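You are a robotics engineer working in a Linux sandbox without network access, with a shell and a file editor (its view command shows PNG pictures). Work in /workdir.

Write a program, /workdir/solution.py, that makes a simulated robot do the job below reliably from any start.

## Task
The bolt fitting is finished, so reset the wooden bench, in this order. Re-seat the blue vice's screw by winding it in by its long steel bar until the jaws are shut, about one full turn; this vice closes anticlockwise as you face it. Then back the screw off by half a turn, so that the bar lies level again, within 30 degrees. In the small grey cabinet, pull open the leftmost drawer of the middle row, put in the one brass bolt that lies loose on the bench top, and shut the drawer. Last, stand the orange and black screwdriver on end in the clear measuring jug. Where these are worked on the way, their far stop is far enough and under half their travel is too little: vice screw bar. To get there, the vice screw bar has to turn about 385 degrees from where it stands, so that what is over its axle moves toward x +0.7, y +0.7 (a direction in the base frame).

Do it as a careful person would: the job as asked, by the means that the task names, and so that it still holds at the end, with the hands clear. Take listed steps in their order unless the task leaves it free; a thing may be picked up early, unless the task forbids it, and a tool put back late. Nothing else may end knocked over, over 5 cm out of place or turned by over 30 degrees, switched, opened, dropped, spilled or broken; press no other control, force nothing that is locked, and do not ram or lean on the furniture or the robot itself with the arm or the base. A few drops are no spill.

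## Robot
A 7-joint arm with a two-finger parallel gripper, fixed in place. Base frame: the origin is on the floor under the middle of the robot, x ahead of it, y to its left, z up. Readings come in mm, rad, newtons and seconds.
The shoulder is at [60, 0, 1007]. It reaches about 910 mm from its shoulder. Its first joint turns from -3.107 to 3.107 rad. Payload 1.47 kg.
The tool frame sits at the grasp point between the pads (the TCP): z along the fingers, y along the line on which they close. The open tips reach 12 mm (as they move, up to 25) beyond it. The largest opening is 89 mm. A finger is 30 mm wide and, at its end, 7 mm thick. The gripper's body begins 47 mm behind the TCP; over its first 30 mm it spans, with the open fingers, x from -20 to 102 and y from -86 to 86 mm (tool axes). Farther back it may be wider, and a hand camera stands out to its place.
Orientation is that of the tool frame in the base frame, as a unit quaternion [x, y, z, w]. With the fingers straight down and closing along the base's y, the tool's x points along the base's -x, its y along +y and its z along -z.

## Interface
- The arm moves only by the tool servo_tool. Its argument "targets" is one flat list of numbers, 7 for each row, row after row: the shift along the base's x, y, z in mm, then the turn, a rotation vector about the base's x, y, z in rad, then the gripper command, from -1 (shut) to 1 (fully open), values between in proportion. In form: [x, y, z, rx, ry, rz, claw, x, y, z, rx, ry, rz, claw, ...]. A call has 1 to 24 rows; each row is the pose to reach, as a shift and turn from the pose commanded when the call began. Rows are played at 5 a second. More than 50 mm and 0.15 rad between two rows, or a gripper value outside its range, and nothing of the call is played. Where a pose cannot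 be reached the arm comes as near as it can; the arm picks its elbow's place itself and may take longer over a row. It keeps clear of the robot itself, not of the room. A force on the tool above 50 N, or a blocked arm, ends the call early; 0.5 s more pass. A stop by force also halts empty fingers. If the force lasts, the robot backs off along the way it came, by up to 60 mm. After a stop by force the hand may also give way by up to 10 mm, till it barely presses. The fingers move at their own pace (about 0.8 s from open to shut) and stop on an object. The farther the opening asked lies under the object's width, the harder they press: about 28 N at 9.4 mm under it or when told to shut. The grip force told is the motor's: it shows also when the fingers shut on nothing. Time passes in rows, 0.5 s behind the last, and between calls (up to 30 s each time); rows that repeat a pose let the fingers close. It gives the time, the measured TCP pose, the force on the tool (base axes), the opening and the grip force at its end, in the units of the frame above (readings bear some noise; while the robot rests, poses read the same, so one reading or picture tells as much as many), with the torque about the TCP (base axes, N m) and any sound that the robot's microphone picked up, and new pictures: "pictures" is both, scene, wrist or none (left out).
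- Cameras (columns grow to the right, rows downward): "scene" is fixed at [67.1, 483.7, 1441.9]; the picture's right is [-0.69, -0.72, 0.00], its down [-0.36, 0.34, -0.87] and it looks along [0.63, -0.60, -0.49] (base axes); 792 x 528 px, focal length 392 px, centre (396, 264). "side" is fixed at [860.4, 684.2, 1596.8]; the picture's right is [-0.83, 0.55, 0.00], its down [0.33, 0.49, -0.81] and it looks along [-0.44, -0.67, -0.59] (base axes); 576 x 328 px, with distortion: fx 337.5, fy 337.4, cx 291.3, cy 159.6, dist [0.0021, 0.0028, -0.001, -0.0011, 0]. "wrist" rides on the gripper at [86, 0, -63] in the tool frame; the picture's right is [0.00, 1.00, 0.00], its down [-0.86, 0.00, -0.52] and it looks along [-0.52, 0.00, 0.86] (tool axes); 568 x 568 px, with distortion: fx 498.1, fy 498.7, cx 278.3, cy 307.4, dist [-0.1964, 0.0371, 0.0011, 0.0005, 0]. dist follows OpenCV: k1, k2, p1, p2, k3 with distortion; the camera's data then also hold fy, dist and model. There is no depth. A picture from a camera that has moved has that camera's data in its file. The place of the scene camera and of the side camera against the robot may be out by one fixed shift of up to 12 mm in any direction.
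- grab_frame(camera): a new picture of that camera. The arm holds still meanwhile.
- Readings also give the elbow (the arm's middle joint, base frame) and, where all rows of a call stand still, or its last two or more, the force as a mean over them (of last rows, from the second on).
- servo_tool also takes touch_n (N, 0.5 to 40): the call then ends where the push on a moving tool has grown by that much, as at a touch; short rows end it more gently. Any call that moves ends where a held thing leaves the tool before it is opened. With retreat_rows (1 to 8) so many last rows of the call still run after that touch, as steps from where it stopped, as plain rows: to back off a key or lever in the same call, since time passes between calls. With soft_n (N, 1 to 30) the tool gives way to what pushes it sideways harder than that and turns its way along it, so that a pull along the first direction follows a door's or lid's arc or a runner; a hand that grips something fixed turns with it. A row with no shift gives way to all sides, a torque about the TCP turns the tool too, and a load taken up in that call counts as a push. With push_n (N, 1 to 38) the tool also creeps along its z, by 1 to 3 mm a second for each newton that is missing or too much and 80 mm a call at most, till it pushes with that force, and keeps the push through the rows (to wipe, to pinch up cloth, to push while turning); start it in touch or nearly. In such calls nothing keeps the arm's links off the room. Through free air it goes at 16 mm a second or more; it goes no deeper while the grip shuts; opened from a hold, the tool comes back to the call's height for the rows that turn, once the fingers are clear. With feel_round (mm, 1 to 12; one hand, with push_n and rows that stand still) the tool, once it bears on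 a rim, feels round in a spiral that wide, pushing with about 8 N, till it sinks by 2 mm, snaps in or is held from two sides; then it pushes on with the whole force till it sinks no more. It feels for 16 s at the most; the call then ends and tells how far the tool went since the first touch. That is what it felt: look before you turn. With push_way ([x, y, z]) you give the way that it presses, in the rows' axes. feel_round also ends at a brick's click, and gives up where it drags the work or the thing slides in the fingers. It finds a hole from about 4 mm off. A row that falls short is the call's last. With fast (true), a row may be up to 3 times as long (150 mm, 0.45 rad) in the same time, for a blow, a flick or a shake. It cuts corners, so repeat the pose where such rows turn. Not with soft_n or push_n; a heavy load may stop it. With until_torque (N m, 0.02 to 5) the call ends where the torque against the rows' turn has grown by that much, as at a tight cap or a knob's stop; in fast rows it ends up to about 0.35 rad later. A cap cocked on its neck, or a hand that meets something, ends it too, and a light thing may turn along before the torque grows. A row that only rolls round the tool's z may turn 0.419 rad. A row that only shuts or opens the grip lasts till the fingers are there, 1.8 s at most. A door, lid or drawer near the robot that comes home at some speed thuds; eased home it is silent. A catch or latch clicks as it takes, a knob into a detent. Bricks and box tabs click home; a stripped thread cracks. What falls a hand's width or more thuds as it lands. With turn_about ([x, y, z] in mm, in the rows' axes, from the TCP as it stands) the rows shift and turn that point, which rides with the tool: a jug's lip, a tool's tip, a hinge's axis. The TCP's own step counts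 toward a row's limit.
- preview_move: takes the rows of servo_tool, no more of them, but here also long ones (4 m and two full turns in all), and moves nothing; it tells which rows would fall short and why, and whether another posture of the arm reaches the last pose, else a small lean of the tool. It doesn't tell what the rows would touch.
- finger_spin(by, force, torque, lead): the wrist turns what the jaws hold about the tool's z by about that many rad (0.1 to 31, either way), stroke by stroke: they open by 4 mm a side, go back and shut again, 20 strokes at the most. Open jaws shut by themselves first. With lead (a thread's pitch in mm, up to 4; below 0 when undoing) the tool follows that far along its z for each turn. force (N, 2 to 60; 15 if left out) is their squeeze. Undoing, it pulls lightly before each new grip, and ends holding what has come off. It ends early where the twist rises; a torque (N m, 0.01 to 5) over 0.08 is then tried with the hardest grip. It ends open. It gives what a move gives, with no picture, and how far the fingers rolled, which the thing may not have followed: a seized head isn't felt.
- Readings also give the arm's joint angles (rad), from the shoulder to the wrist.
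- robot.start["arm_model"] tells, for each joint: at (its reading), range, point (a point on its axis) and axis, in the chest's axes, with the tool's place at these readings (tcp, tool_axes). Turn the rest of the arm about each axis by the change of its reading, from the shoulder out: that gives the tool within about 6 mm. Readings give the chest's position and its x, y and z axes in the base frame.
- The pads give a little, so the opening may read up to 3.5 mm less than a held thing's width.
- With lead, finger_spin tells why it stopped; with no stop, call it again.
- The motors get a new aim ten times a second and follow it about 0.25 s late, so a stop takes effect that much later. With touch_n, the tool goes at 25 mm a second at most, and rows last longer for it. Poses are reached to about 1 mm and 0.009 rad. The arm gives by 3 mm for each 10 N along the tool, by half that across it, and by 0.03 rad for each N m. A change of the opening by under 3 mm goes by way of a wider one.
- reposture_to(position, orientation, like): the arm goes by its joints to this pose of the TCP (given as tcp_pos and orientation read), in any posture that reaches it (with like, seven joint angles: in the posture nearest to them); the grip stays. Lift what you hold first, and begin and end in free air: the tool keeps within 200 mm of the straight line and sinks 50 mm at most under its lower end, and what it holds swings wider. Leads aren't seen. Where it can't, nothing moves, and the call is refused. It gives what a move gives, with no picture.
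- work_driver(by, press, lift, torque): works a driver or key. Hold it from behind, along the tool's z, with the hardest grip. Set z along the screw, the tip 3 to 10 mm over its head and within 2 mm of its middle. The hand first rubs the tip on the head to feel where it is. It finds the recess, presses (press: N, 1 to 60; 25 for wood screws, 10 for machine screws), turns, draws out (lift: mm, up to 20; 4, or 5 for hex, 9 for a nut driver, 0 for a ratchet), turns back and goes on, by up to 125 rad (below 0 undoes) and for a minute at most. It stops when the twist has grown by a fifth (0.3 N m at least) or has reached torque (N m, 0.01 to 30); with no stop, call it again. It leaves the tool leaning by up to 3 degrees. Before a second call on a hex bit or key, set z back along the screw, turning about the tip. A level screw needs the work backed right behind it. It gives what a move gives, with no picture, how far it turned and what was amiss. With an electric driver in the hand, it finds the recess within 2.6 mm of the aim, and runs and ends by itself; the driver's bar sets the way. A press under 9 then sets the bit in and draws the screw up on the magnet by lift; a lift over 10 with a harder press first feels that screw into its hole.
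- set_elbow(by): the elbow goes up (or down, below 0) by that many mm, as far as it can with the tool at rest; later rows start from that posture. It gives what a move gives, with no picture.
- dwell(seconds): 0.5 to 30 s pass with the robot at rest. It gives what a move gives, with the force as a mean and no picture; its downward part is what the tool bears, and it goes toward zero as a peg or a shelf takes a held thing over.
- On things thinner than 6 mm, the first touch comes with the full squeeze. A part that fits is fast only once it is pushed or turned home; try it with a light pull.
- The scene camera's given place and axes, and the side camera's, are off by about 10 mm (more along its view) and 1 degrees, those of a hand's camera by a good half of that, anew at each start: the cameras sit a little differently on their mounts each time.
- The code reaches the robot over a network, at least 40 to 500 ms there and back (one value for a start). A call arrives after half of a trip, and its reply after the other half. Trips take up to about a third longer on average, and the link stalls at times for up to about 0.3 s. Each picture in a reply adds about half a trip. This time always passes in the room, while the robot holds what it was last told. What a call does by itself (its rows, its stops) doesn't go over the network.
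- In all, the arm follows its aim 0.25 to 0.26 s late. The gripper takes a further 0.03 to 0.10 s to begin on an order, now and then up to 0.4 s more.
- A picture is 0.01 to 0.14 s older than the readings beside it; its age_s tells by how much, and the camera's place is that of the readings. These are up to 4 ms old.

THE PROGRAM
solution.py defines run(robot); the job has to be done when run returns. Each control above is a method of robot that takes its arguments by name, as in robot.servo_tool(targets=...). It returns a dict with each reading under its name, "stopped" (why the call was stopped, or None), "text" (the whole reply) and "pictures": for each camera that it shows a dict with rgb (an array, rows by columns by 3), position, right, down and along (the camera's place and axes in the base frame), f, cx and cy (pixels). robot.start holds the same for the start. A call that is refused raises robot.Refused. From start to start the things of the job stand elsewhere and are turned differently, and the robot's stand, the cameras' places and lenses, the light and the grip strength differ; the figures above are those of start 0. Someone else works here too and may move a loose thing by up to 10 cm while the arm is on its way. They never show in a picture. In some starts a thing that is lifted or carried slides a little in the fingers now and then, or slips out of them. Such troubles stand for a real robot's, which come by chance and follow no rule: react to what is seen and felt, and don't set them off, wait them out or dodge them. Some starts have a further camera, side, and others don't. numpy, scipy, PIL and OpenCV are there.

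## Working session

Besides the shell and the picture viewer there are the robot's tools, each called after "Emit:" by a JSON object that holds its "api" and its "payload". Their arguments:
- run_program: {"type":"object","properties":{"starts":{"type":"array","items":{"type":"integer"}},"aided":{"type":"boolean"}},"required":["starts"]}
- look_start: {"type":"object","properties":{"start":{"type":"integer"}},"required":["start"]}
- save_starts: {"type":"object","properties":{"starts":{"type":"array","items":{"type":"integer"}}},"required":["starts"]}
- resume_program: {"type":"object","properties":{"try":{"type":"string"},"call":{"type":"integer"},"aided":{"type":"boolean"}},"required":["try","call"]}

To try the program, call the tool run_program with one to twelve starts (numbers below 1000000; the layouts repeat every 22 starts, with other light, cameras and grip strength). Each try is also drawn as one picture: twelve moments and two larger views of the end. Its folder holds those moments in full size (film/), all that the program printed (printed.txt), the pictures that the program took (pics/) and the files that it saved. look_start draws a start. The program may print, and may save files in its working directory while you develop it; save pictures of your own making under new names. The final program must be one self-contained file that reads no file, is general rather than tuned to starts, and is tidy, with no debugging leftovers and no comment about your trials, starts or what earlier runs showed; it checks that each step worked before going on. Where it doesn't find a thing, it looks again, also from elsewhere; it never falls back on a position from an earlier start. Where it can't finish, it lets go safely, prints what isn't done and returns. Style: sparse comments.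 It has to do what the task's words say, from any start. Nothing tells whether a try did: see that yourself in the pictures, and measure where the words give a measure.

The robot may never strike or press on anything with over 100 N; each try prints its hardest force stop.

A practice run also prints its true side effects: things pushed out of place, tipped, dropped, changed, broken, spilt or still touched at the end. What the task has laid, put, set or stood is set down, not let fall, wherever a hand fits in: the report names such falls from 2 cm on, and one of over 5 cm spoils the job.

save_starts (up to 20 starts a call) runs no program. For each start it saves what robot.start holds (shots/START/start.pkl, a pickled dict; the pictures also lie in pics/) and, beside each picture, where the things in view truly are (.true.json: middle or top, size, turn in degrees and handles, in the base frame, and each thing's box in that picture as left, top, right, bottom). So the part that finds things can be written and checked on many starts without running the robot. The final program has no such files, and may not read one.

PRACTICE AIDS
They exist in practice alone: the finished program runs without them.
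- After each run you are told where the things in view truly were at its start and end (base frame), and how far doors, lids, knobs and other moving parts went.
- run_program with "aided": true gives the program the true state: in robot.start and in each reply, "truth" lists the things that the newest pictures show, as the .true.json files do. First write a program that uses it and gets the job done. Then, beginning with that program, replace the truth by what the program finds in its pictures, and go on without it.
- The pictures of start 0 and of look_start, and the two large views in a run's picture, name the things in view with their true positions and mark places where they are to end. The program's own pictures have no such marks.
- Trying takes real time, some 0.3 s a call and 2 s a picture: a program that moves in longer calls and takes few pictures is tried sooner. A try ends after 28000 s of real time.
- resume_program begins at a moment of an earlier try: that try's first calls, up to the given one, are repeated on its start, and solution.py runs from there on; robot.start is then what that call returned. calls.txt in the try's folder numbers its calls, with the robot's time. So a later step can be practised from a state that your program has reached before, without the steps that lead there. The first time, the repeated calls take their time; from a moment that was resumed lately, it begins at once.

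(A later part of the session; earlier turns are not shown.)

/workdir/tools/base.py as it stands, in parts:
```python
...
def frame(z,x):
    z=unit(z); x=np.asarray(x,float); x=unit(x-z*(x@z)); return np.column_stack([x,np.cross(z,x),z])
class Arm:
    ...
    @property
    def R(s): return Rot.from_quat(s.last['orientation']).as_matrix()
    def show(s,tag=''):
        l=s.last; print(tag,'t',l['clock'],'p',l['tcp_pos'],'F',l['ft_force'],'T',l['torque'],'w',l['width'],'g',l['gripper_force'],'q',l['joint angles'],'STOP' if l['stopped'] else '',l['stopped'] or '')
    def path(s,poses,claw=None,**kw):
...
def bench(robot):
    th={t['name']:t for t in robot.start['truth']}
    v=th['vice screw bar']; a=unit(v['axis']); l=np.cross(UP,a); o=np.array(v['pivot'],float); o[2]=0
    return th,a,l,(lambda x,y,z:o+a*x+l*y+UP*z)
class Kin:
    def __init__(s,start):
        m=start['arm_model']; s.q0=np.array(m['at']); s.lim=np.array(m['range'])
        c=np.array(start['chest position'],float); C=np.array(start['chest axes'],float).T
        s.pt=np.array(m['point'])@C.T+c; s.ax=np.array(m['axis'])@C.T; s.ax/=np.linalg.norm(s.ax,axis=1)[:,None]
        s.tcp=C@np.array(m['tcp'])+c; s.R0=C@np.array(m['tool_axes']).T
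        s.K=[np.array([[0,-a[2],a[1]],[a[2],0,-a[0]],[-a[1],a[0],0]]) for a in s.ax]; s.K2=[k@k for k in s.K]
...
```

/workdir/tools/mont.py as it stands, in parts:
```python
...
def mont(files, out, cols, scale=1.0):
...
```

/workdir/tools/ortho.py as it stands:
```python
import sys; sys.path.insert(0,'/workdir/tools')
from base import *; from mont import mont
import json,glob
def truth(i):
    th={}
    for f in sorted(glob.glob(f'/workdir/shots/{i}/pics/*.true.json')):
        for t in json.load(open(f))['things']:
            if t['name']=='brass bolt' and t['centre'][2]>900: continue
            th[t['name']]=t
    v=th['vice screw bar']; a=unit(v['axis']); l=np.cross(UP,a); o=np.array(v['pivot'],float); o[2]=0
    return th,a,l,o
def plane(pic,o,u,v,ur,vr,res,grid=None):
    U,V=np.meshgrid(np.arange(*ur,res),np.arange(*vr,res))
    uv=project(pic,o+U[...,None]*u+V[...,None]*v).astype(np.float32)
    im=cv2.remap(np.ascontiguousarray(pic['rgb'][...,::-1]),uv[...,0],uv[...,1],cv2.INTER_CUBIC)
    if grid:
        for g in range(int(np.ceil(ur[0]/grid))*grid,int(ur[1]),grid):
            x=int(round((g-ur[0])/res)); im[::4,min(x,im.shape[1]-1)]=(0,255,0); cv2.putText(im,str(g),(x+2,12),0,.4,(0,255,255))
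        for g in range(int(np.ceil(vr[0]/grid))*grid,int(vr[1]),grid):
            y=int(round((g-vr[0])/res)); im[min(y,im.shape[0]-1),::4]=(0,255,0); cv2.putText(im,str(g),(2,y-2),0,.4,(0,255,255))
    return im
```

View /workdir/view/m1.png

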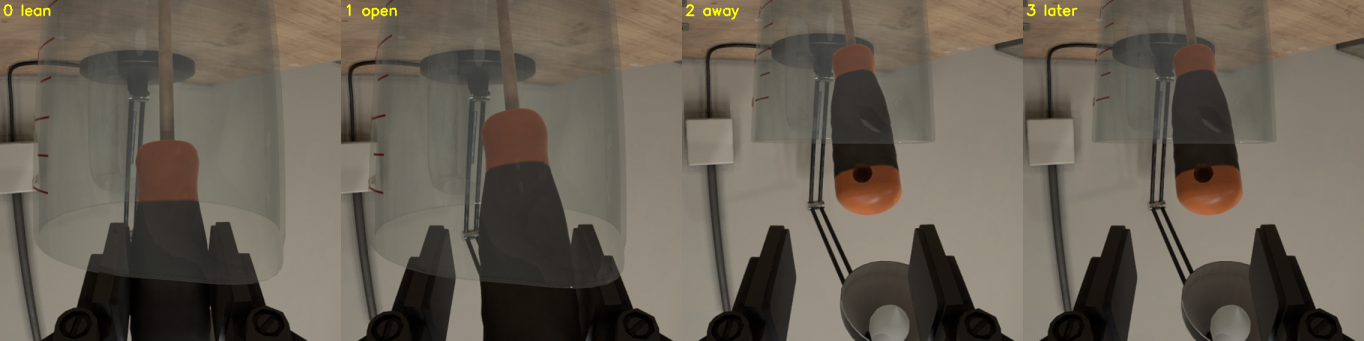

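```bash
cd /workdir; mkdir -p src; python3 - <<'E'
import sys; sys.path.insert(0,'/workdir/tools')
from ortho import *
def ray(pic,u,v): return unit(pic['along']+pic['right']*(u-pic['cx'])/pic['f']+pic['down']*(v-pic['cy'])/pic['f'])
def tri(obs):
    A=0;b=0
    for pic,u,v in obs:
        d=ray(pic,u,v); M=np.eye(3)-np.outer(d,d); A=A+M; b=b+M@pic['position']
    return np.linalg.solve(A,b).round()
P=lambda i,c:pickle.load(open(f'shots/{i}/start.pkl','rb'))['pictures'][c]
print('pole foot',tri([(P(0,'side'),431,192),(P(20,'scene'),266/.8,(1048-908)/.8),(P(17,'scene'),492/.8,(856-454)/.8),(P(9,'scene'),397/.8,(1606-1266)/.8)]))
print('head',tri([(P(17,'scene'),598/.8,(522-454)/.8),(P(9,'scene'),447/.8,(1310-1266)/.8)]))
E
cat > src/a_head.py <<'E'
"""Resets the wooden bench: vice screw, brass bolt into its drawer, screwdriver into the jug."""
from itertools import combinations, product

import cv2
import numpy as np
from scipy.optimize import least_squares, minimize
from scipy.spatial import cKDTree
from scipy.spatial.transform import Rotation

UP = np.array([0.0, 0.0, 1.0])


class Trouble(Exception):
    """A step can't be done or didn't work."""


class Slipped(Trouble):
    """What the fingers held has left them."""


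def unit(v):
    v = np.asarray(v, float)
    return v / np.linalg.norm(v, axis=-1, keepdims=True)


def heading(angle):
    return np.array([np.cos(angle), np.sin(angle), 0.0])


def bearing(v):
    return np.arctan2(v[1], v[0])


def wrap(angle, period=2 * np.pi):
    return (angle + period / 2) % period - period / 2


def turn(axis, degrees):
    return Rotation.from_rotvec(unit(axis) * np.radians(degrees)).as_matrix()


def axes_from(z, x):
    z = unit(z)
    x = unit(x - z * (x @ z))
    return np.column_stack([x, np.cross(z, x), z])


def between(start, end, step, swing):
    """Evenly spaced poses after start, up to and including end."""
    (p0, r0), (p1, r1) = start, end
    w = Rotation.from_matrix(r1 @ r0.T).as_rotvec()
    n = int(max(1, np.ceil(np.linalg.norm(p1 - p0) / step), np.ceil(np.linalg.norm(w) / swing)))
    return [(p0 + (p1 - p0) * k / n, Rotation.from_rotvec(w * k / n).as_matrix() @ r0) for k in range(1, n + 1)]


class Place:
    """An upright frame: x into the thing as one faces it, y to the left, z up."""

    def __init__(self, origin, yaw):
        self.origin, self.yaw = np.asarray(origin, float), float(yaw)
        self.x, self.y = heading(yaw), heading(yaw + np.pi / 2)
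        self.axes = np.column_stack([self.x, self.y, UP])

    def at(self, *local):
        return self.origin + np.asarray(local[0] if len(local) == 1 else local, float) @ self.axes.T

    def local(self, points):
        return (points - self.origin) @ self.axes
E
cat > src/b_motion.py <<'E'


# ---------------------------------------------------------------- room model

class Box:
    def __init__(self, place, low, high):
        self.place = place
        self.middle, self.half = (np.add(low, high)) / 2, np.subtract(high, low) / 2

    def distance(self, points):
        d = np.abs(self.place.local(points) - self.middle) - self.half
        return np.linalg.norm(np.maximum(d, 0), axis=-1) + np.minimum(d.max(axis=-1), 0)


class Cloud:
    def __init__(self, points, radius):
        self.tree, self.radius = cKDTree(points), radius

    def distance(self, points):
        return np.minimum(self.tree.query(points, distance_upper_bound=170)[0], 170) - self.radius


class Cone:
    """An upright tapered vessel, solid or as its wall alone."""

    def __init__(self, foot, low_radius, high_radius, height, hollow=False):
        self.foot, self.hollow = foot, hollow
        self.start, self.side = np.array([low_radius, 0.0]), np.array([high_radius - low_radius, height])

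    def distance(self, points):
        d = points - self.foot
        flat = np.stack([np.hypot(d[..., 0], d[..., 1]), d[..., 2]], -1) - self.start
        share = np.clip(flat @ self.side / (self.side @ self.side), 0, 1)
        off = flat - share[..., None] * self.side
        wall = np.linalg.norm(off, axis=-1)
        if self.hollow:
            return wall
        return np.where(off[..., 0] < 0, np.maximum(flat[..., 1] - self.side[1], -wall), wall)


class Room:
    """Named obstacles. Fingers and held things may come down to the bench, the rest stays over its clutter."""
    CLUTTER = 30.0

    def __init__(self):
        self.things = {}
        self.bench = None

    def clearance(self, centres, radii, low_ok, without=(), extra=()):
        gap = np.full(centres.shape[:-1], 200.0)
        for thing in [t for name, t in self.things.items() if name not in without] + list(extra):
            gap = np.minimum(gap, thing.distance(centres) - radii)
        if self.bench is not None:
            lowered = centres - UP * np.where(low_ok, -12.0, self.CLUTTER)[:, None]
            gap = np.minimum(gap, self.bench.distance(lowered) - radii)
        return gap.min(axis=-1)


# ---------------------------------------------------------------- the robot's shape and kinematics

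MAX_OPENING = 89.0
CAMERA_AT = np.array([86.0, 0.0, -63.0])
CAMERA_AXES = axes_from([-0.5167, 0.0, 0.8562], np.array([0.0, 1.0, 0.0]))


def tip_reach(opening):
    """How far the fingertips reach beyond the TCP."""
    return np.sqrt(55.0 ** 2 - (opening / 2 - 8.2) ** 2) - 30.0


def hand_spheres(opening, load=()):
    """Rows of x, y, z, radius and whether the sphere may come down to the bench, in the tool frame."""
    h, tip = opening / 2, tip_reach(opening)
    rows = [(0, 0, -170, 45, 0), (0, 0, -210, 45, 0), (0, 0, -247, 55, 0), (0, 0, -77, 30, 0),
            (92, 0, -73, 21, 0), (65, 0, -100, 9, 0), (-38, 0, -95, 18, 0), (-38, 0, -120, 18, 0)]
    for s in (-1, 1):
        rows += [(0, s * 24, -77, 30, 0), (0, s * 18, -110, 36, 0), (0, s * 16, -140, 37, 0),
                 (0, s * (41 + 0.78 * h), -48 - 0.45 * h, 12, 0), (0, s * (24 + 0.9 * h), -39 - 0.3 * h, 12, 1),
                 (0, s * (h + 8), tip - 50, 12, 1)]
        for x in (-10, 10):
            rows += [(x, s * (h + 4), tip - 5, 5, 1), (x * 0.8, s * (h + 7), tip - 18, 7, 1),
                     (x * 0.8, s * (h + 7), tip - 34, 7, 1)]
    return np.array(rows + [(*row, 1) for row in load], float)


def hand_clearance(room, pos, rot, hand, **options):
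    centres = pos[..., None, :] + np.einsum("...ij,kj->...ki", rot, hand[:, :3])
    return room.clearance(centres, hand[:, 3], hand[:, 4] > 0, **options)


class Kinematics:
    """Forward and inverse kinematics for many postures at once."""

    def __init__(self, start):
        model = start["arm_model"]
        origin, axes = np.array(start["chest position"], float), np.array(start["chest axes"], float).T
        self.zero, self.limits = np.array(model["at"]), np.array(model["range"])
        self.points = np.array(model["point"]) @ axes.T + origin
        self.axes = unit(np.array(model["axis"]) @ axes.T)
        self.tcp, self.tool = axes @ model["tcp"] + origin, axes @ np.array(model["tool_axes"]).T
        self.skew = np.cross(self.axes[:, None, :], np.eye(3)).transpose(0, 2, 1)
        self.shoulder = self.points[1]
        self.low, self.high = self.limits[:, 0] + 0.1, self.limits[:, 1] - 0.1
        self.low[3], self.high[3] = 0.42, 2.95

    def forward(self, q):
        rot, shift = np.tile(np.eye(3), (len(q), 1, 1)), np.zeros((len(q), 3))
        points, axes = np.empty((len(q), 7, 3)), np.empty((len(q), 7, 3))
        for i, (k, d) in enumerate(zip(self.skew, (q - self.zero).T[..., None, None])):
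            points[:, i], axes[:, i] = rot @ self.points[i] + shift, rot @ self.axes[i]
            rot = rot @ (np.eye(3) + np.sin(d) * k + (1 - np.cos(d)) * (k @ k))
            shift = points[:, i] - rot @ self.points[i]
        return rot @ self.tcp + shift, rot @ self.tool, points, axes

    def solve(self, pos, rot, q, steps, swivel=None):
        """Damped least squares; with swivel, the spare freedom goes to that third joint angle and off the limits."""
        for step in range(steps + 1):
            p, r, points, axes = self.forward(q)
            error = np.hstack([(pos - p) / 300, Rotation.from_matrix(rot @ r.transpose(0, 2, 1)).as_rotvec()])
            if step == steps:
                return q, 300 * np.linalg.norm(error, axis=1)
            jac = np.concatenate([np.cross(axes, p[:, None] - points) / 300, axes], axis=2)
            inverse = jac @ np.linalg.inv(jac.transpose(0, 2, 1) @ jac + 1e-3 * np.eye(6))
            wish = np.zeros_like(q)
            if swivel is not None and step < steps - 6:
                wish = 0.8 * (np.maximum(self.low + 0.5 - q, 0) - np.maximum(q - self.high + 0.5, 0))
                wish[:, 2] += 0.3 * (swivel - q[:, 2])
            change = wish + np.einsum("nij,nj->ni", inverse, error - np.einsum("nij,ni->nj", jac, wish))
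            change *= np.minimum(1, 0.5 / (np.abs(change).max(axis=1, keepdims=True) + 1e-9))
            q = np.clip(q + change, self.low, self.high)

    def strain(self, q):
        near = np.maximum(self.low + 0.4 - q, 0) + np.maximum(q - self.high + 0.4, 0)
        return 12 * (near ** 2).sum(axis=1) + 0.25 * q[:, 2] ** 2 + 0.04 * q[:, 4] ** 2

    def clearance(self, q, room, hand, **options):
        """Least gap of hand and arm to the room, and to the robot's own column, upper arm and mast."""
        pos, rot, p, a = self.forward(q)
        links = [(p[:, 4] + s * a[:, 5], 55) for s in (-40, 40)] + [(p[:, 4] - s * a[:, 4], 58) for s in (90, 180, 270)]
        links += [(p[:, 3] + s * a[:, 3], 62) for s in (-45, 45)] + [(p[:, 2], 65)]
        centres = np.concatenate([pos[:, None] + np.einsum("nij,kj->nki", rot, hand[:, :3]),
                                  np.stack([c for c, _ in links], 1)], 1)
        radii = np.r_[hand[:, 3], [r for _, r in links]]
        gap = room.clearance(centres, radii, np.r_[hand[:, 4] > 0, np.zeros(len(links), bool)], **options)
        mast = np.hypot(centres[..., 0] + 205, centres[..., 1]) - 30 - 0.5 * np.clip(centres[..., 2] - 1480, 0, 150)
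        gap = np.minimum(gap, (mast - radii).min(axis=1))
        outer = len(hand) + 2
        for end in (p[:, 2], np.broadcast_to(self.shoulder - UP * 300, pos.shape)):
            d, span = centres[:, :outer] - self.shoulder, (end - self.shoulder)[:, None]
            share = np.clip((d * span).sum(-1) / (span * span).sum(-1), 0, 1)
            off = np.linalg.norm(d - share[..., None] * span, axis=-1)
            gap = np.minimum(gap, (off - 85 - radii[:outer]).min(axis=1))
        return gap


# ---------------------------------------------------------------- moving

class Option:
    """One way to do something: a run of tool poses, how much it is disliked, and notes for its user."""

    def __init__(self, poses, cost, hand, **notes):
        self.poses, self.cost, self.hand = poses, cost, hand
        self.__dict__.update(notes)


class Arm:
    def __init__(self, robot, room):
        self.robot, self.room = robot, room
        self.kin = Kinematics(robot.start)
        self.random = np.random.default_rng(0)
        self.opening = min(float(robot.start["width"]), MAX_OPENING)
        self.load = ()
        self.take(robot.start)

    def take(self, reply, aim=None):
        self.reply, self.stopped = reply, reply["stopped"]
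        self.pos, self.rot = np.array(reply["tcp_pos"], float), Rotation.from_quat(reply["orientation"]).as_matrix()
        self.q, self.width = np.array(reply["joint angles"], float), float(reply["width"])
        self.force = np.array(reply["ft_force"], float)
        self.arrived = aim is not None and not self.stopped and np.linalg.norm(aim[0] - self.pos) < 5 \
            and Rotation.from_matrix(aim[1] @ self.rot.T).magnitude() < 0.05
        self.aim = aim if self.arrived else (self.pos, self.rot)

    @property
    def hand(self):
        return hand_spheres(max(self.width, 0.0), self.load)

    @property
    def tip(self):
        return self.pos + self.rot[:, 2] * tip_reach(self.width)

    def follow(self, poses, **options):
        """Plays the poses as rows; tells whether the last one was reached."""
        claw = float(np.clip(2 * self.opening / MAX_OPENING - 1, -1, 1))
        for first in range(0, len(poses), 24):
            part, (p0, r0) = poses[first:first + 24], self.aim
            rows = [[*(p - p0), *Rotation.from_matrix(r @ r0.T).as_rotvec(), claw] for p, r in part]
            self.take(self.robot.servo_tool(targets=[float(v) for row in rows for v in row], **options), part[-1])
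            if self.stopped:
                break
        return self.arrived

    def line(self, pos, rot=None, step=35.0, swing=0.12, **options):
        end = (np.asarray(pos, float), self.aim[1] if rot is None else rot)
        return self.follow(between(self.aim, end, step, swing), **options)

    def shift(self, by, **options):
        return self.line(self.aim[0] + by, **options)

    def grip(self, opening):
        self.opening = opening
        self.follow([self.aim])

    def choose(self, options, margin=6.0, batch=24, most=144, **room_options):
        """The cheapest options that the arm can follow without touching anything, with a posture for each."""
        kept = []
        for option in options:
            path = option.poses[:1]
            for pose in option.poses[1:]:
                path += between(path[-1], pose, 45.0, 0.3)
            option.path = np.array([p for p, _ in path]), np.array([r for _, r in path])
            option.gap = hand_clearance(self.room, *option.path, option.hand, **room_options).min()
            if option.gap >= margin:
                option.total = option.cost + 0.06 * max(0.0, 25 - option.gap)
                kept.append(option)
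        kept = sorted(kept, key=lambda o: o.total)[:most]
        found = []
        for first in range(0, len(kept), batch):
            if found and kept[first].total + 0.4 > found[0].total:
                break
            found = sorted(found + self.postures(kept[first:first + batch], room_options), key=lambda o: o.total)
        return found

    def postures(self, options, room_options):
        kin, count = self.kin, max(len(o.path[0]) for o in options)
        seeds = [(s, q5, q6, q7) for s, q5, q6 in ((0, 0, 1.3), (0, 0, -0.6), (0, 1.5, 1.2), (0, -1.5, 1.2),
                                                   (0.8, 0, 1.0), (-0.8, 0, 1.0)) for q7 in (-1.8, 1.8)]
        owner = np.repeat(np.arange(len(options)), len(seeds) + 1)
        index = [np.minimum(np.arange(count), len(o.path[0]) - 1) for o in options]
        pos, rot = (np.array([o.path[part][i] for o, i in zip(options, index)])[owner] for part in (0, 1))
        q = []
        for option in options:
            facing = bearing(option.path[0][0] - 150 * option.path[1][0][:, 2] - kin.shoulder)
            q += [self.q] + [(facing - s, 0.2, s, 1.5, q5, q6, q7) for s, q5, q6, q7 in seeds]
        q = np.clip(np.array(q, float), kin.low, kin.high)
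        q, miss = kin.solve(pos[:, 0], rot[:, 0], q, 36, swivel=q[:, 2].copy())
        first, strain, alive = q.copy(), kin.strain(q), miss < 2
        trail = [first]
        for k in range(1, count):
            if alive.any():
                q[alive], miss[alive] = kin.solve(pos[alive, k], rot[alive, k], q[alive], 4)
            alive &= (miss < 2) & (np.abs(q - trail[-1]).max(axis=1) < 0.9)
            strain = np.maximum(strain, kin.strain(q))
            trail.append(q.copy())
        trail, found = np.array(trail), []
        cost = strain + 0.07 * np.abs(first - self.q).sum(axis=1)
        for n, option in enumerate(options):
            for i in sorted(np.flatnonzero(alive & (owner == n)), key=cost.__getitem__):
                gap = kin.clearance(trail[:len(option.path[0]), i], self.room, option.hand, **room_options).min()
                if gap >= min(option.gap, 15) - 3:
                    option.q, option.total = first[i], option.total + cost[i]
                    found.append(option)
                    break
        return found

    def routes(self, goal, **room_options):
        """Clear joint paths to goal, best first: the straight one, then ones by way of a further posture."""
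        kin, hand, start = self.kin, self.hand, self.q
        ends = kin.clearance(np.array([start, goal]), self.room, hand, **room_options)
        share = np.linspace(0, 1, 25)[1:, None]
        needed = np.minimum(22, np.minimum(ends[0] - 3 + 120 * share, ends[1] - 3 + 120 * (1 - share))[:, 0])
        for count, spread in ((1, 0.0), (120, 0.3), (300, 0.6)):
            blend = self.random.uniform(0.2, 0.8, (count, 1)) if spread else 0.5
            via = start + blend * (goal - start) + spread * self.random.normal(size=(count, 7))
            via = np.clip(via, kin.limits[:, 0] + 0.02, kin.limits[:, 1] - 0.02)
            half = 2 * share[:12]
            paths = np.concatenate([start + half * (via - start)[:, None], via[:, None] + half * (goal - via)[:, None]], 1)
            gaps = kin.clearance(paths.reshape(-1, 7), self.room, hand, **room_options).reshape(count, -1)
            cost = np.linalg.norm(via - start, axis=1) + np.linalg.norm(goal - via, axis=1)
            cost += 0.004 * np.maximum(50 - gaps, 0).sum(axis=1)
            if len(self.load):
                tcp = kin.forward(paths.reshape(-1, 7))[0]
                over = self.room.bench.distance(tcp * [1, 1, 0] + UP * self.room.bench.place.origin[2])
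                cost += (0.0002 * tcp[:, 2] + 0.01 * over).reshape(count, -1).sum(axis=1)
            for i in [i for i in np.argsort(cost) if (gaps[i] >= needed).all()][:2]:
                yield np.vstack([start, paths[i]]), spread > 0

    def hops(self, path, bent):
        """Splits a joint path into moves along which the tool stays near a straight line."""
        tcp, stops, here = self.kin.forward(path)[0], [], 0
        while here < len(path) - 1:
            last = len(path) // 2 if bent and here < len(path) // 2 else len(path) - 1
            for there in range(last, here, -1):
                part = tcp[here:there + 1]
                bulge = np.linalg.norm(part - np.linspace(part[0], part[-1], len(part)), axis=1).max()
                if bulge < 80 and part[:, 2].min() > min(part[0, 2], part[-1, 2]) - 25:
                    break
            stops.append(path[there])
            here = there
        return stops

    def travel(self, option, **room_options):
        """Goes through free air to the option's first pose, in its posture."""
        for _ in range(3):
            for path, bent in self.routes(option.q, **room_options):
                stops, moved = self.hops(path, bent), False
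                poses = list(zip(*self.kin.forward(np.array(stops))[:2]))[:-1] + [option.poses[0]]
                try:
                    for q, (pos, rot) in zip(stops, poses):
                        self.take(self.robot.reposture_to(
                            position=[float(v) for v in pos], like=[float(v) for v in q],
                            orientation=[float(v) for v in Rotation.from_matrix(rot).as_quat()]), (pos, rot))
                        moved = True
                        if self.stopped:
                            raise Trouble("the arm was stopped on its way: " + self.stopped)
                    return True
                except self.robot.Refused:
                    if moved:
                        break
            else:
                break
        return False

    def reach(self, options, what, margin=6.0, **room_options):
        """Goes to the start of the best of these options and returns it."""
        for option in self.choose(options, margin, **room_options)[:4]:
            if self.travel(option):
                return option
        raise Trouble("no clear way to " + what)


def camera_pose(eye, target, roll=0.0):
    """The tool pose that aims the hand camera; roll 0 has the camera on the side away from the robot."""
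    along = unit(target - eye)
    outward = unit(target * [1, 1, 0])
    down = turn(along, roll) @ unit(np.cross(along, np.cross(-UP - outward, along)))
    rot = np.column_stack([np.cross(down, along), down, along]) @ CAMERA_AXES.T
    return eye - rot @ CAMERA_AT, rot
E
python3 - <<'E'
import pickle,time
exec(open('/workdir/src/a_head.py').read()+open('/workdir/src/b_motion.py').read())
print(CAMERA_AXES.T)
E
```

```text
pole foot [-90. 181. 759.]
head [ -58.  156. 1553.]
[[ 0.          1.          0.        ]
 [-0.85617546  0.         -0.51668519]
 [-0.51668519  0.          0.85617546]]
```

```bash
cd /workdir; python3 - <<'E'
import sys; sys.path.insert(0,'/workdir/tools')
from ortho import *
P=lambda i,c:pickle.load(open(f'shots/{i}/start.pkl','rb'))['pictures'][c]
ims=[]
for i,c in ((0,'side'),(20,'scene'),(17,'scene'),(9,'scene'),(1,'side'),(6,'side'),(3,'scene'),(10,'scene')):
    ims.append(plane(P(i,c),UP*740,np.array([1.,0,0]),np.array([0,-1.,0]),(-300,300),(-300,300),1.7,100))
mont(ims,'view/m1.png',4)
E
```

```text
(no output)
```

View /workdir/view/m1.png

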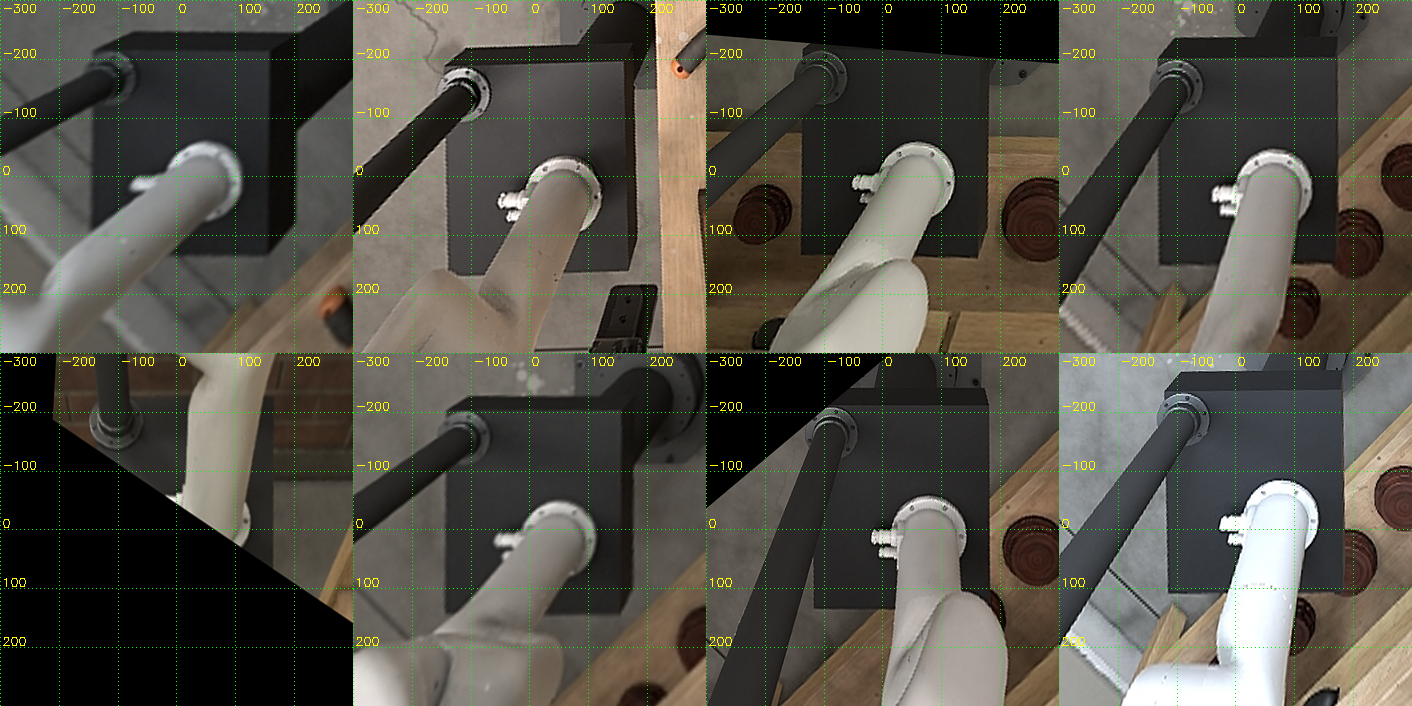

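```bash
cd /workdir; python3 - <<'E'
s=open('src/b_motion.py').read()
s=s.replace("""        mast = np.hypot(centres[..., 0] + 205, centres[..., 1]) - 30 - 0.5 * np.clip(centres[..., 2] - 1480, 0, 150)
""","""        mast = np.linalg.norm(centres[..., :2] - MAST, axis=-1) - 30 - np.clip(centres[..., 2] - 1380, 0, 100)
""").replace("MAX_OPENING = 89.0\n","MAX_OPENING = 89.0\nMAST = np.array([-100.0, 170.0])\n")
open('src/b_motion.py','w').write(s)
E
cat > tools/collect.py <<'E'

import pickle, time
def run(robot):
    room=Room(); arm=Arm(robot,room); log=[]
    th={t['name']:t for t in robot.start['truth'] if not (t['name']=='brass bolt' and t['centre'][2]>900)}
    v=th['vice screw bar']; Bn=Place([*v['pivot'][:2],840],bearing(v['axis']))
    def snap(tag):
        r=robot.grab_frame(camera='wrist'); log.append((tag,r['pictures']['wrist'],arm.pos,arm.rot,arm.width,r['truth']))
    def look(tag,cands):
        t=time.time()
        try: o=arm.reach([Option([camera_pose(e,g,r)],c,arm.hand) for e,g,r,c in cands],tag,margin=20)
        except Trouble as e: print(tag,e); return
        print(tag,round(o.cost,2),round(o.total,2),o.q.round(1),arm.reply['clock'],round(time.time()-t,1)); snap(tag)
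    sh=arm.kin.shoulder*[1,1,0]
    for az in (80,45,10,-25,-60,-95):
        h=heading(np.radians(az)); eye=sh+h*270+UP*1420
        look('ring1',[(eye,eye+300*(h*np.cos(np.radians(55))-UP*np.sin(np.radians(55))),0,0)])
    mid=Bn.at(280,-200,120); az=bearing(mid-sh)
    for d,roll,z in ((-45,-60,1480),(0,0,1530),(45,60,1480),(0,-90,1360)):
        look('ring2',[(sh+heading(az+np.radians(d*k))*320+UP*z,mid,roll*m,2-k-m) for k in (1,.7) for m in (1,.7)])
    room.bench=Box(Bn,(58,-1700,-300),(760,120,0))
    room.things['cab']=Box(Bn,(417,-720,0),(600,-322,295)); room.things['vice']=Box(Bn,(-35,-85,-40),(170,85,110))
    room.things['lamp']=Cloud(Bn.at([[390,-82,390],[410,-82,430]]),70)
    j=th['measuring jug']; J=np.array([*j['centre'][:2],840.])-heading(np.radians(j['yaw']))*16
    room.things['jug']=Cone(J,50,75,145)
    def around(tg,yaw,el,dist):
        return [(tg+dist*(-heading(yaw+np.radians(da))*np.cos(np.radians(el+de))+UP*np.sin(np.radians(el+de))),tg,r,abs(da)/30+abs(de)/15+abs(r)/60) for da in (0,20,-20,40,-40) for de in (0,-12,12) for r in (0,40,-40)]
    look('vice',around(Bn.at(20,0,60),Bn.yaw,62,330)); look('vice',around(Bn.at(0,0,60),Bn.yaw,22,300))
    look('cab',around(Bn.at(432,-400,150),Bn.yaw+.5,25,400)); look('cab',around(Bn.at(432,-374,150),Bn.yaw,20,280))
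    look('jug',around(J+UP*60,bearing(J),70,350)); look('jug',around(J+UP*60,bearing(J)+.7,40,330))
    for n,tag in (('brass bolt','bolt'),('cross screwdriver','sd')):
        c=np.array(th[n]['centre'],float) if n in th else Bn.at(196,-219,4)
        look(tag,around(c,bearing(c),80,300))
    pickle.dump((th,log,robot.start['pictures']),open('data.pkl','wb'))
E
cat src/a_head.py src/b_motion.py tools/collect.py > solution.py
```

```text
(no output)
```

Emit:
{"api": "run_program", "payload": {"starts": [1], "aided": true}}

```text
start 1: the program ran to its end; ended at 101 s after 64 calls; force stops 0; side effects: none; picture: runs/011_start1/film.png
truly, at the start (base frame, mm): vice screw bar middle [311.0, 240.0, 886.0], turned to 385.0 degrees (shut 0.0, open 200.0); middle left small parts cabinet drawer middle [833.0, -135.0, 977.0], slid to 0.0 (shut 0.0, open 125.0); brass bolt middle [524.0, 20.0, 844.0], turned 0.0 degrees; middle left small parts cabinet drawer inside top [834.0, -135.0, 949.0], turned -90.0 degrees; cross screwdriver middle [441.0, -143.0, 855.0], turned -70.0 degrees; measuring jug middle [797.0, -7.0, 914.0], turned 179.0 degrees; vice jaw middle [386.0, 240.0, 910.0], slid to 6.4 (shut 0.0, open 80.0)
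truly, at the end (base frame, mm): vice screw bar middle [311.0, 240.0, 886.0], turned to 385.0 degrees (shut 0.0, open 200.0); middle left small parts cabinet drawer middle [833.0, -135.0, 977.0], slid to 0.0 (shut 0.0, open 125.0); brass bolt middle [524.0, 20.0, 844.0], turned 0.0 degrees; middle left small parts cabinet drawer inside top [834.0, -135.0, 949.0], turned -90.0 degrees; cross screwdriver middle [441.0, -143.0, 855.0], turned -70.0 degrees; measuring jug middle [797.0, -7.0, 914.0], turned 179.0 degrees; vice jaw middle [386.0, 240.0, 910.0], slid to 6.4 (shut 0.0, open 80.0); blank brass plaque middle [628.0, -380.0, 841.0], turned 8.0 degrees; orange oilstone middle [488.0, -480.0, 859.0], turned 4.0 degrees; left finishing bench drawer middle [637.0, -17.0, 701.0], slid to 0.0 (shut 0.0, open 425.0)
truly, parts that move: vice screw bar turns from 0 (shut) to 200 (open) degrees: 385 at the start, 385 to 385 on the way, 385 at the end; middle left small parts cabinet drawer slides from 0 (shut) to 125 (open) mm: 0 at the start, 0 to 0 on the way, 0 at the end; vice jaw slides from 0 (shut) to 80 (open) mm: 6.4 at the start, 6.4 to 6.4 on the way, 6.4 at the end; top second small parts cabinet drawer slides from 0 (shut) to 125 (open) mm: 0 at the start, 0 to 0 on the way, 0 at the end; top left small parts cabinet drawer slides from 0 (shut) to 125 (open) mm: 0 at the start, 0 to 0 on the way, 0 at the end; top third small parts cabinet drawer slides from 0 (shut) to 125 (open) mm: 0 at the start, 0 to 0 on the way, 0 at the end; middle second small parts cabinet drawer slides from 0 (shut) to 125 (open) mm: 0 at the start, 0 to 0 on the way, 0 at the end; top right small parts cabinet drawer slides from 0 (shut) to 125 (open) mm: 0 at the start, 0 to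 0 on the way, 0 at the end
ring1 0 0.47 [ 1.  -1.3  0.2  2.4  0.4  0.8 -0.2] 6.2 5.2
ring1 0 0.35 [ 1.5 -0.8 -0.   1.9  2.4 -1.1 -2.4] 13.5 4.8
ring1 0 0.29 [ 0.9 -0.8 -0.1  1.9  2.4 -1.1 -2.5] 17.5 2.5
ring1 0 0.27 [ 0.4 -0.8 -0.1  1.9  2.4 -1.1 -2.5] 19.2 1.3
ring1 no clear way to ring1
ring1 0 0.66 [-1.8 -1.2  0.   2.4  0.3  0.8 -0.3] 32.1 11.7
ring2 0.3 0.82 [-1.4 -0.1  0.   1.4  1.3  2.3 -1.7] 35.9 3.9
ring2 0 0.28 [-1.6 -1.   0.2  1.6  1.2  1.9 -0.7] 38.5 2.1
ring2 0 0.35 [-1.6 -1.4  0.2  1.2  0.8  2.   0.7] 50.2 12.0
ring2 0 0.45 [-0.5 -0.4 -0.   1.8  0.7  1.7 -2.2] 57.1 6.2
vice 0.0 1.34 [ 2.5 -1.2 -0.3  2.8 -1.2  2.1  1.6] 63.4 5.5
vice 1.33 1.93 [ 1.2  0.6  0.8  2.1 -1.1  2.3  2.1] 68.1 4.5
cab 0.0 0.95 [-1.  -0.  -0.   2.4  1.8  1.4 -1.9] 77.3 8.9
cab 0.67 1.01 [-0.6  0.1  0.   2.5  2.3  1.3 -2.4] 79.3 2.2
jug 0.0 0.49 [-0.  -0.   0.   2.   0.   0.2 -0. ] 84.7 4.6
jug 0.0 0.41 [-0.7  0.5  0.   2.  -1.3 -1.1  1. ] 89.5 4.3
bolt 0.0 1.01 [ 1.1 -1.2 -0.8  2.7 -1.3  1.   0.9] 93.9 5.3
sd 0.0 1.02 [ 0.4 -0.7 -0.3  2.4  2.5 -0.8 -2.5] 100.9 6.9
```

```bash
cd /workdir; python3 - <<'E'
s=open('src/b_motion.py').read()
s=s.replace("""        return 12 * (near ** 2).sum(axis=1) + 0.25 * q[:, 2] ** 2 + 0.04 * q[:, 4] ** 2
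""","""        leaning_back = np.maximum(-0.5 - q[:, 1], 0)
        return 12 * (near ** 2).sum(axis=1) + 0.25 * q[:, 2] ** 2 + 0.08 * q[:, 4] ** 2 + 3 * leaning_back ** 2
""")
open('src/b_motion.py','w').write(s)
s=open('tools/collect.py').read()
s=s.replace("""        h=heading(np.radians(az)); eye=sh+h*270+UP*1420
        look('ring1',[(eye,eye+300*(h*np.cos(np.radians(55))-UP*np.sin(np.radians(55))),0,0)])
""","""        h=heading(np.radians(az))
        look('ring1',[(sh+h*r+UP*1470,sh+h*(r+140)+UP*1170,0,abs(r-390)/100) for r in (390,420,340)])
""").replace("*320+UP*z","*400+UP*z").replace("(0,-90,1360)","(0,-80,1420)")
s=s.replace("        print(tag,round(o.cost,2),round(o.total,2),o.q.round(1),arm.reply['clock'],round(time.time()-t,1)); snap(tag)","        out.append(str((tag,round(o.cost,2),round(o.total,2),o.q.round(1),arm.reply['clock'],round(time.time()-t,1)))); snap(tag)").replace("log=[]","log=[]; out=[]")
s+="    open('out.txt','w').write('\\n'.join(out))\n"
open('tools/collect.py','w').write(s)
E
cat src/a_head.py src/b_motion.py tools/collect.py > solution.py
python3 - <<'E'
import pickle,numpy as np,cv2
for i in range(40):
    s=pickle.load(open(f'/workdir/shots/{i}/start.pkl','rb')); im=s['pictures']['wrist']['rgb']; f=im.astype(float)+1
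    u=np.log(f[...,0]/f[...,1]); v=np.log(f[...,1]/f[...,2]); m=(u>.1)&(v>.12)&(f[...,1]>70)
    g=cv2.cvtColor(im,cv2.COLOR_RGB2GRAY).astype(np.float32)
    print(i,np.median(im[m],0).astype(int),'n%.1f'%np.median(np.abs(g-cv2.GaussianBlur(g,(0,0),1))[m]),end=' | ' if i%4<3 else '\n')
E
```

```text
0 [139 116  92] n0.9 | 1 [166 133  97] n0.9 | 2 [173 148 117] n0.7 | 3 [145 119  94] n0.8
4 [150 116  90] n0.7 | 5 [157 135 107] n1.0 | 6 [189 158 129] n0.8 | 7 [150 121  93] n0.7
8 [151 120  93] n0.6 | 9 [165 140 112] n0.9 | 10 [162 142 120] n0.9 | 11 [201 166 130] n1.2
12 [147 123  98] n0.8 | 13 [154 123  94] n0.9 | 14 [212 179 146] n0.9 | 15 [146 125  99] n0.7
16 [156 132 103] n1.0 | 17 [135 111  83] n0.9 | 18 [152 126 101] n1.2 | 19 [187 161 132] n1.4
20 [199 165 129] n0.8 | 21 [135 114  92] n1.0 | 22 [158 137 112] n1.1 | 23 [165 146 114] n1.1
24 [153 125 100] n0.8 | 25 [178 151 115] n1.2 | 26 [137 119 102] n0.7 | 27 [177 148 114] n1.2
28 [143 124 104] n0.7 | 29 [151 122  92] n0.7 | 30 [168 137 103] n0.8 | 31 [154 127  97] n1.0
32 [143 118  92] n0.8 | 33 [150 123  88] n0.7 | 34 [147 125  96] n0.9 | 35 [166 137 103] n1.1
36 [145 116  89] n1.0 | 37 [143 125 104] n1.4 | 38 [155 131 105] n0.8 | 39 [172 150 120] n1.5
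```

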